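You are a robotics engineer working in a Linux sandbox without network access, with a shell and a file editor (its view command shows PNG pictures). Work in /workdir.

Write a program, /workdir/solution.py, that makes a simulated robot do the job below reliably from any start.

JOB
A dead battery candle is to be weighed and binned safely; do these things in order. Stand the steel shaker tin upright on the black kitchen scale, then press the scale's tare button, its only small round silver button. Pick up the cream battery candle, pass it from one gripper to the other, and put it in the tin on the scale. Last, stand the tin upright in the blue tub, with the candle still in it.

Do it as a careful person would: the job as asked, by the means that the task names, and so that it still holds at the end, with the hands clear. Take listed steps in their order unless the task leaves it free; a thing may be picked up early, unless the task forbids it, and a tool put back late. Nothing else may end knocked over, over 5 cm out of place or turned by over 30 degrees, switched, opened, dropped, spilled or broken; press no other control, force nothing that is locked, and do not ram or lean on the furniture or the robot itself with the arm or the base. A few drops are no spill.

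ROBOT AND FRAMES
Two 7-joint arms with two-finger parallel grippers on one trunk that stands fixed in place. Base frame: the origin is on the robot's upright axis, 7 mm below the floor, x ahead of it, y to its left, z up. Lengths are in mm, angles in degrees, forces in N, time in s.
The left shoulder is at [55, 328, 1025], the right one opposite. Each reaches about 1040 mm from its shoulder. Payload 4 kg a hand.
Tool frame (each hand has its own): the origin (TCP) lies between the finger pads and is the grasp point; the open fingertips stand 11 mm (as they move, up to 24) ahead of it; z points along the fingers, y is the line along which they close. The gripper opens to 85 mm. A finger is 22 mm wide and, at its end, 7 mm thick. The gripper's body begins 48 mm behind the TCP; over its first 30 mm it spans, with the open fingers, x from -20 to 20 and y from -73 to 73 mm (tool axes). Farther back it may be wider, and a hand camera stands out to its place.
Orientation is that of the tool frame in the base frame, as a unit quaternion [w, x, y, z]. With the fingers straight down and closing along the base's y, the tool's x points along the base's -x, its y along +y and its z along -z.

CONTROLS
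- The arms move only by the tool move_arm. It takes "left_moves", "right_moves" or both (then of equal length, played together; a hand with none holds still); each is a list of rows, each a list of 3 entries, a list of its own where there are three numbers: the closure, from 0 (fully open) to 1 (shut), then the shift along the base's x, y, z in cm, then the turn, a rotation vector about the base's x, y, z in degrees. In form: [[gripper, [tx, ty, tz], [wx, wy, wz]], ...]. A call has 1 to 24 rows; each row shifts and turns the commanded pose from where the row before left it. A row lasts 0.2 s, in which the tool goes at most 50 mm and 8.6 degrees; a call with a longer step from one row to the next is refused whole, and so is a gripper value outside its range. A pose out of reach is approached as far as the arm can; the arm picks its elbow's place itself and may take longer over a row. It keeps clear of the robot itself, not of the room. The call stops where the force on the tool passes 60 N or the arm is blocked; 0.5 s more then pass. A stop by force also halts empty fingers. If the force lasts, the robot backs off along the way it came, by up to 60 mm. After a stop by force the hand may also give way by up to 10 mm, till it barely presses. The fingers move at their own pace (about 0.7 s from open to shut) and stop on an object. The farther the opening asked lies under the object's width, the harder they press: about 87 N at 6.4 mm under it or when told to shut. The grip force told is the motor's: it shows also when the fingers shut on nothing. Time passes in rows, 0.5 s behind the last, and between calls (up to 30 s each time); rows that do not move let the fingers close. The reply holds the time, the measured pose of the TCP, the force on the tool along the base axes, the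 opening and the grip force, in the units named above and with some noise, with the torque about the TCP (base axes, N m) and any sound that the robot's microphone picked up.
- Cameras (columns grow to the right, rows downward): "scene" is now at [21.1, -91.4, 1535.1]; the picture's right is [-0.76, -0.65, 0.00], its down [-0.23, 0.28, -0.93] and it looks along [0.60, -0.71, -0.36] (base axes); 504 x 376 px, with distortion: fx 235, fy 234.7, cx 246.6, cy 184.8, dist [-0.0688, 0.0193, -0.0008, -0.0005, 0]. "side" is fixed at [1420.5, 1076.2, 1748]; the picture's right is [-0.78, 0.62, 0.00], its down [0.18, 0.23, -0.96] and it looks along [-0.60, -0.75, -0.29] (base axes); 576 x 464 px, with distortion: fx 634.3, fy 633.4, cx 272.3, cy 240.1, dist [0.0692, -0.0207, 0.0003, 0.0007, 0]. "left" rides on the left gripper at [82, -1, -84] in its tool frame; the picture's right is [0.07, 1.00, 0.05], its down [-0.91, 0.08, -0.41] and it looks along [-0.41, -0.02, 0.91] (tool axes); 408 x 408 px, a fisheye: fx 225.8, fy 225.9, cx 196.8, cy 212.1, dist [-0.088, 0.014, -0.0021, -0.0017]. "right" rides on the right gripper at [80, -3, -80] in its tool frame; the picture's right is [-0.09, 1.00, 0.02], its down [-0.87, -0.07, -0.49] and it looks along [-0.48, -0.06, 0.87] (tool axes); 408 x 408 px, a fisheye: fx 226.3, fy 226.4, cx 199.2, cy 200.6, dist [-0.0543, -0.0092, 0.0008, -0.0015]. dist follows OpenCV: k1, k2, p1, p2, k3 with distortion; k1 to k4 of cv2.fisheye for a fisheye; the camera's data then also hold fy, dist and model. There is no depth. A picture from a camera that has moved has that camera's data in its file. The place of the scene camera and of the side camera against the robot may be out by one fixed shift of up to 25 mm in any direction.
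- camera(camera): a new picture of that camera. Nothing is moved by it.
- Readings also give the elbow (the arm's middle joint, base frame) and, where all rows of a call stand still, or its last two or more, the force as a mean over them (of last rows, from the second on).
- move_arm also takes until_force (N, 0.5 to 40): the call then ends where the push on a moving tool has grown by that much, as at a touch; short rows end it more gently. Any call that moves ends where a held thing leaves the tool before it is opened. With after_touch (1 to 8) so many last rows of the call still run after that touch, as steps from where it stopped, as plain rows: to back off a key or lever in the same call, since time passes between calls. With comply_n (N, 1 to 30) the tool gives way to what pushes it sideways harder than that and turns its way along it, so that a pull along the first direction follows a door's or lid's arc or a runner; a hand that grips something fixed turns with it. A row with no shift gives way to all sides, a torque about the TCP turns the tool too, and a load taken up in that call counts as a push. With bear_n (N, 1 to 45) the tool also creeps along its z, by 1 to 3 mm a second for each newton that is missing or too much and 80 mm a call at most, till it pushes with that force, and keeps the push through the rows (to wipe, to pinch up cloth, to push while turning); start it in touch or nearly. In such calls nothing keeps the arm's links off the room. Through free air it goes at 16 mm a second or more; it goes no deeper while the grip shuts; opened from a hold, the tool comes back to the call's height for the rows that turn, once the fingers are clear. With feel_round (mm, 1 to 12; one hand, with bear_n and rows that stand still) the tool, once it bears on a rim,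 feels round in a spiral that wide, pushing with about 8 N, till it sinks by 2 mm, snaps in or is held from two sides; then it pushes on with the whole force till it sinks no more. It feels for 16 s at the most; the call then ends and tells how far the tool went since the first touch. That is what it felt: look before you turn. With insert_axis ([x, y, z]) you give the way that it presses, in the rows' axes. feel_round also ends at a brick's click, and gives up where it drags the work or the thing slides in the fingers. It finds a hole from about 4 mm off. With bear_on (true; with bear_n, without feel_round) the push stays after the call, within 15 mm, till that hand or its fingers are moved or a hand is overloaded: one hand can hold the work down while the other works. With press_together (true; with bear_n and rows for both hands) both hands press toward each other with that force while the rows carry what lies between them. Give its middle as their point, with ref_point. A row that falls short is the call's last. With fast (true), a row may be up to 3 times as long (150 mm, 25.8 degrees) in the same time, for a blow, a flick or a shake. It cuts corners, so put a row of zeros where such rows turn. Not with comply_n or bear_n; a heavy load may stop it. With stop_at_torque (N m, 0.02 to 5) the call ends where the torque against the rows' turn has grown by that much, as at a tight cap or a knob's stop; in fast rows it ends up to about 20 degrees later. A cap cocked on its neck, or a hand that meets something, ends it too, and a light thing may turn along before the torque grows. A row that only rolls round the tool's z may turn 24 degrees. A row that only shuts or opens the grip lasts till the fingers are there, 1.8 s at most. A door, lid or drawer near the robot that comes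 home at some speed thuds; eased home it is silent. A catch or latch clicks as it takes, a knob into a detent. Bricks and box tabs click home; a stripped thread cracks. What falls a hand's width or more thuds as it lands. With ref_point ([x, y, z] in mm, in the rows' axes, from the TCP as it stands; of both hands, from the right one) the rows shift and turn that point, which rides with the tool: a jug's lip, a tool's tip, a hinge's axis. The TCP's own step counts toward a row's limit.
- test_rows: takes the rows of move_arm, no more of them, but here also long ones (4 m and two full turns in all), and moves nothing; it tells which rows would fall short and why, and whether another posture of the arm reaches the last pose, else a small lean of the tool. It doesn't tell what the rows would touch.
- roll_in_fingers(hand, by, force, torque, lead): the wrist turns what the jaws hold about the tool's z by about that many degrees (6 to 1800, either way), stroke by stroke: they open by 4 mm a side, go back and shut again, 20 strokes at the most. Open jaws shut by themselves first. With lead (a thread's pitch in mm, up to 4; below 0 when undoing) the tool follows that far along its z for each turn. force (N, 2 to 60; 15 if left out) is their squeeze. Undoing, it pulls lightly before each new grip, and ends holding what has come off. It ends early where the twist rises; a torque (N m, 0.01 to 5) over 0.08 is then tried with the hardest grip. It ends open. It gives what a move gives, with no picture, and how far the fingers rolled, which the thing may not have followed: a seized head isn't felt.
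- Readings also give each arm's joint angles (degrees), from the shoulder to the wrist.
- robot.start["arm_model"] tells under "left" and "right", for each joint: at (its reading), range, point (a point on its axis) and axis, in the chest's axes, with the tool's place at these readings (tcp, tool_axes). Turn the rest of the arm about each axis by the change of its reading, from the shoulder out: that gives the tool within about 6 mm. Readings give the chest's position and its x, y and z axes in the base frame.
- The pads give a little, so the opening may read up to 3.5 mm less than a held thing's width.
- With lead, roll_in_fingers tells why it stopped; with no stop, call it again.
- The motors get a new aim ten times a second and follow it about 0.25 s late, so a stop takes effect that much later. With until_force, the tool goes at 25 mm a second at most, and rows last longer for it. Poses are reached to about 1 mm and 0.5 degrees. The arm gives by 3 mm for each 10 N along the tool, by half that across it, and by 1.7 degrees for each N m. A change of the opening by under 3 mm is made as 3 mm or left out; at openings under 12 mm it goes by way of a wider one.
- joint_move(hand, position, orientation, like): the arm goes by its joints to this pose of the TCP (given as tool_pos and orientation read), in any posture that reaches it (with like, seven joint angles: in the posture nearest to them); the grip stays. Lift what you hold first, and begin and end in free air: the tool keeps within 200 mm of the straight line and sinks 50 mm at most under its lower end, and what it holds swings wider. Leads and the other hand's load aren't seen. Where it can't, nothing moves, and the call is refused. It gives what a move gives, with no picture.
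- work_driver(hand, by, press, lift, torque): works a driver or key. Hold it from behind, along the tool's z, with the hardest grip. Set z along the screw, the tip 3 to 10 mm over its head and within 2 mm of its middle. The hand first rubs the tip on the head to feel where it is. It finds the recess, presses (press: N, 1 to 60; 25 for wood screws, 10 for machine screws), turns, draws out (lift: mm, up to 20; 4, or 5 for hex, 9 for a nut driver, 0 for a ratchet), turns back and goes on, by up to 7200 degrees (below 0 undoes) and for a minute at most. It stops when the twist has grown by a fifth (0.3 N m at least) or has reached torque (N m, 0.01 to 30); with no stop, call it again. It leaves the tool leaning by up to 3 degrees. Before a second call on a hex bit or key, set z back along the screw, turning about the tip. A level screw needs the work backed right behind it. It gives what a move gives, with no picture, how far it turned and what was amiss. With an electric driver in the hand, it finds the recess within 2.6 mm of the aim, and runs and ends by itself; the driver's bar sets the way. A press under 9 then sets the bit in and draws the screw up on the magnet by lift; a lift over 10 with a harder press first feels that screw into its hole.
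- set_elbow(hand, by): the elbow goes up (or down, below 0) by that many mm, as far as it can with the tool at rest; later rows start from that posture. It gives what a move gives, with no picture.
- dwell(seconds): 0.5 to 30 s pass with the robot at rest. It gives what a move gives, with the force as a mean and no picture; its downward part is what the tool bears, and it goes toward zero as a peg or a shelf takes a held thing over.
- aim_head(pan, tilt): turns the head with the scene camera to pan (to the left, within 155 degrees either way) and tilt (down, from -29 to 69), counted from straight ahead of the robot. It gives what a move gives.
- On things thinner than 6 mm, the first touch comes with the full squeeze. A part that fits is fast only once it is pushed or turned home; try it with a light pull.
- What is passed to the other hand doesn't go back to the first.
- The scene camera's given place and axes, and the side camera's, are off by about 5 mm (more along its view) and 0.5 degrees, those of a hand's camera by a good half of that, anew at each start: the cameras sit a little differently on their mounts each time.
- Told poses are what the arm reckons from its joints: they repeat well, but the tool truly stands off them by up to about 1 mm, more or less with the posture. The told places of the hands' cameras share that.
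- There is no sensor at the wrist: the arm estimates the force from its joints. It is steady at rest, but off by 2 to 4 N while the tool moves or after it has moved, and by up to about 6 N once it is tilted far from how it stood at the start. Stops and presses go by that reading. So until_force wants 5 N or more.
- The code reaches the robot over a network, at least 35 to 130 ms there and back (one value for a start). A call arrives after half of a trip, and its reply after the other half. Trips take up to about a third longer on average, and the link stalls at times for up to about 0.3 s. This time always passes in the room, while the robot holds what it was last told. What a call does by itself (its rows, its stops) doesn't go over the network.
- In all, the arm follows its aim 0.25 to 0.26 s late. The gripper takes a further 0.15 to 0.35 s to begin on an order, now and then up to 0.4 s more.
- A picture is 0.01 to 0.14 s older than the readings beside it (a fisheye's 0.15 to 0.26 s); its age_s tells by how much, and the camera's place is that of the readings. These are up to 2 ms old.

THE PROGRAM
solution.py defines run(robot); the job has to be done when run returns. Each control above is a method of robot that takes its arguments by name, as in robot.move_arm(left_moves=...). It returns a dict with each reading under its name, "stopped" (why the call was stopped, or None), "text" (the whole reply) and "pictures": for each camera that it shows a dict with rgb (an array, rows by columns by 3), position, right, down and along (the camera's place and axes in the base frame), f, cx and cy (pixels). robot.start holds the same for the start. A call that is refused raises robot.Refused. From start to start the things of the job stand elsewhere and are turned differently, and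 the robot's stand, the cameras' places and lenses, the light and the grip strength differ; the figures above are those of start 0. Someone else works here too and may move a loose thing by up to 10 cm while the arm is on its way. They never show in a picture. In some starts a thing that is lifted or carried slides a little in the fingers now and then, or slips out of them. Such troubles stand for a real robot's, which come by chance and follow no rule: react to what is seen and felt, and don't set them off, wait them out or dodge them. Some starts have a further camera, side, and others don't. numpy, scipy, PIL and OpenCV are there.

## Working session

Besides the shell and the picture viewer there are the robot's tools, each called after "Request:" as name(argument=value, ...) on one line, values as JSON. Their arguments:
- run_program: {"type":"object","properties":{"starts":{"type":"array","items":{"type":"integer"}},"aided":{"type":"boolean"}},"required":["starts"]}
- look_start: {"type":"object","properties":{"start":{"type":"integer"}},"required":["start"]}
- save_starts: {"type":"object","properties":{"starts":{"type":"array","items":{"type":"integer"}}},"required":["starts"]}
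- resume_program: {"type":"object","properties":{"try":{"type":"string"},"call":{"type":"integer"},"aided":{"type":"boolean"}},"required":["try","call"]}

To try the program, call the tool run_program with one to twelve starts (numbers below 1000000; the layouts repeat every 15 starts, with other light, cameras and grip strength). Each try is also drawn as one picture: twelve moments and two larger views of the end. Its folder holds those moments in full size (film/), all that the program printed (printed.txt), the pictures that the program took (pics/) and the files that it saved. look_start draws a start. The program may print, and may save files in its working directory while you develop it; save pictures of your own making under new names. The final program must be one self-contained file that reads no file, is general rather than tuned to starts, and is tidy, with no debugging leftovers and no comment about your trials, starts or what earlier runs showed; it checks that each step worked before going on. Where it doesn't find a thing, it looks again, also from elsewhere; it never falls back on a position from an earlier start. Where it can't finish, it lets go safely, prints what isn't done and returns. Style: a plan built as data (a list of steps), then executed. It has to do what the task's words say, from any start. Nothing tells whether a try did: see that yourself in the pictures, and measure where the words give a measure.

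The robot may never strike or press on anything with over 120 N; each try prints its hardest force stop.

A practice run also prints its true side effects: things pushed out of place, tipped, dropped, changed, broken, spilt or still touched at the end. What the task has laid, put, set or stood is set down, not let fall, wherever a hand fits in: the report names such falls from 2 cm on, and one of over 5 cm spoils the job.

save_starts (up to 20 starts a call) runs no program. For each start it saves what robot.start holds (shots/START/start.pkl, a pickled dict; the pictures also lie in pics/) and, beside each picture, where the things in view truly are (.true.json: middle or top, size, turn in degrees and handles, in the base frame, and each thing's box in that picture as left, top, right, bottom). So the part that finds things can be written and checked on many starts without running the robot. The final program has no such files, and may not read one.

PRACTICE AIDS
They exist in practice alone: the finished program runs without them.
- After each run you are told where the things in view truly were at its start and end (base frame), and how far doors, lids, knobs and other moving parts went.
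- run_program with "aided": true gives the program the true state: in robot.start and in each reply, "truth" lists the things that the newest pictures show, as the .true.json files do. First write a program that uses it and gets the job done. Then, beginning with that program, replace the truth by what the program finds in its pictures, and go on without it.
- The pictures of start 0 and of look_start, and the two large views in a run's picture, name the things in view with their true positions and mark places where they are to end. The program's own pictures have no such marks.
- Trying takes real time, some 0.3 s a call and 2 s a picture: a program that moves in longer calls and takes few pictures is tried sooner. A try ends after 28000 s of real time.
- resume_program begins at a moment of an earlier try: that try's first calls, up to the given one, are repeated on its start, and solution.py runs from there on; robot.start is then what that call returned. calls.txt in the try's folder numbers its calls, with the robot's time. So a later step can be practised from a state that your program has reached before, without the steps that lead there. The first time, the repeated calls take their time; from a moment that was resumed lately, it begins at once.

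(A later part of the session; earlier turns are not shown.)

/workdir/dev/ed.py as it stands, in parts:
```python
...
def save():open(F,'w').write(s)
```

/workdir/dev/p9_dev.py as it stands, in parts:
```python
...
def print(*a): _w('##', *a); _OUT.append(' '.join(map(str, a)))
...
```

View /workdir/v/displays.png

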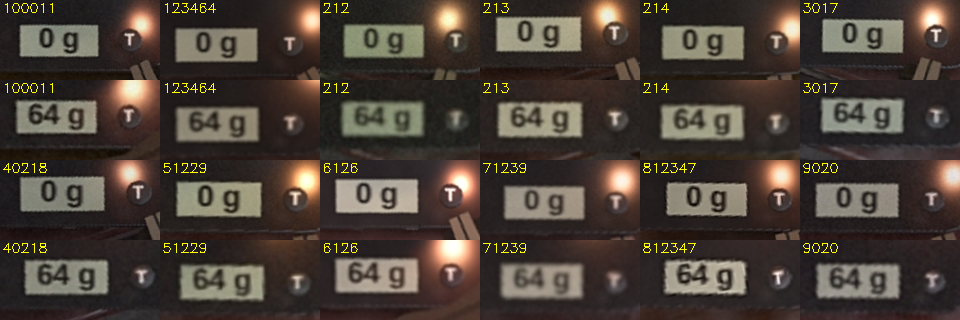

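```bash
cd /workdir && export OMP_NUM_THREADS=1; cmp solution.py runs/022_start212/solution.py && echo "solution.py is the tested file"; python - <<'E'
import glob,numpy as np,cv2
from PIL import Image
P=sorted(glob.glob('runs/022_start812347/pics/*_right.png'))[12:]
print(len(P))
idx=[3,4,5,len(P)-9,len(P)-8,len(P)-7]
T=[]
for i in idx:
    t=np.array(Image.open(P[i]).convert('RGB').resize((340,340)));cv2.putText(t,P[i].split('/')[-1][:3],(2,16),0,.6,(255,255,0),2);T.append(t)
Image.fromarray(np.vstack([np.hstack(T[:3]),np.hstack(T[3:])])).save('v/slide812347.png')
E
```

```text
solution.py is the tested file
35
```

View /workdir/v/slide812347.png

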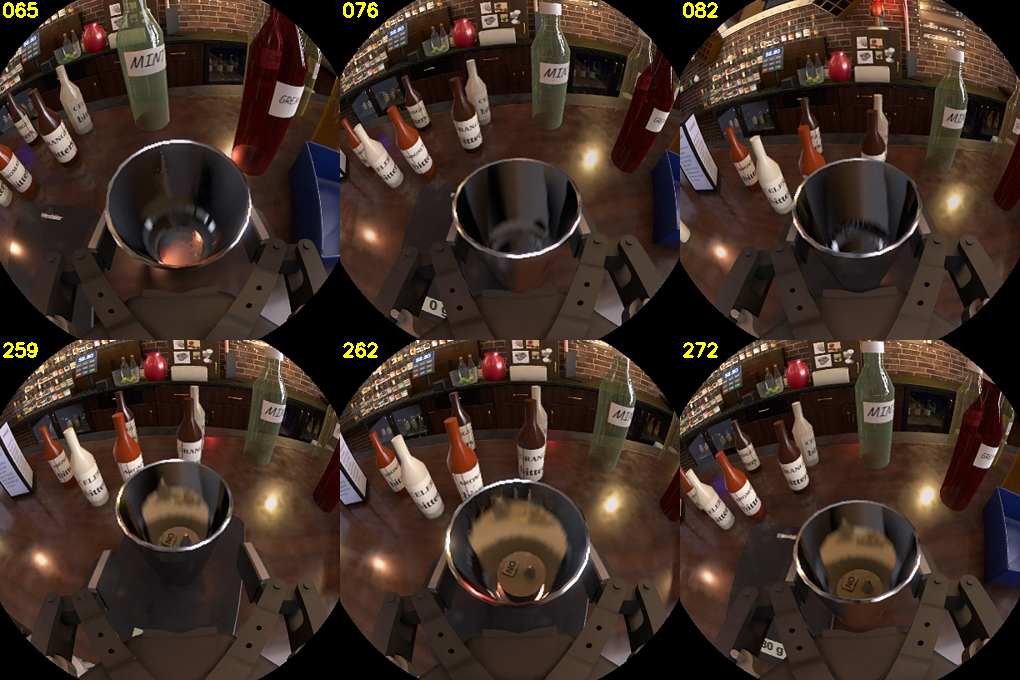

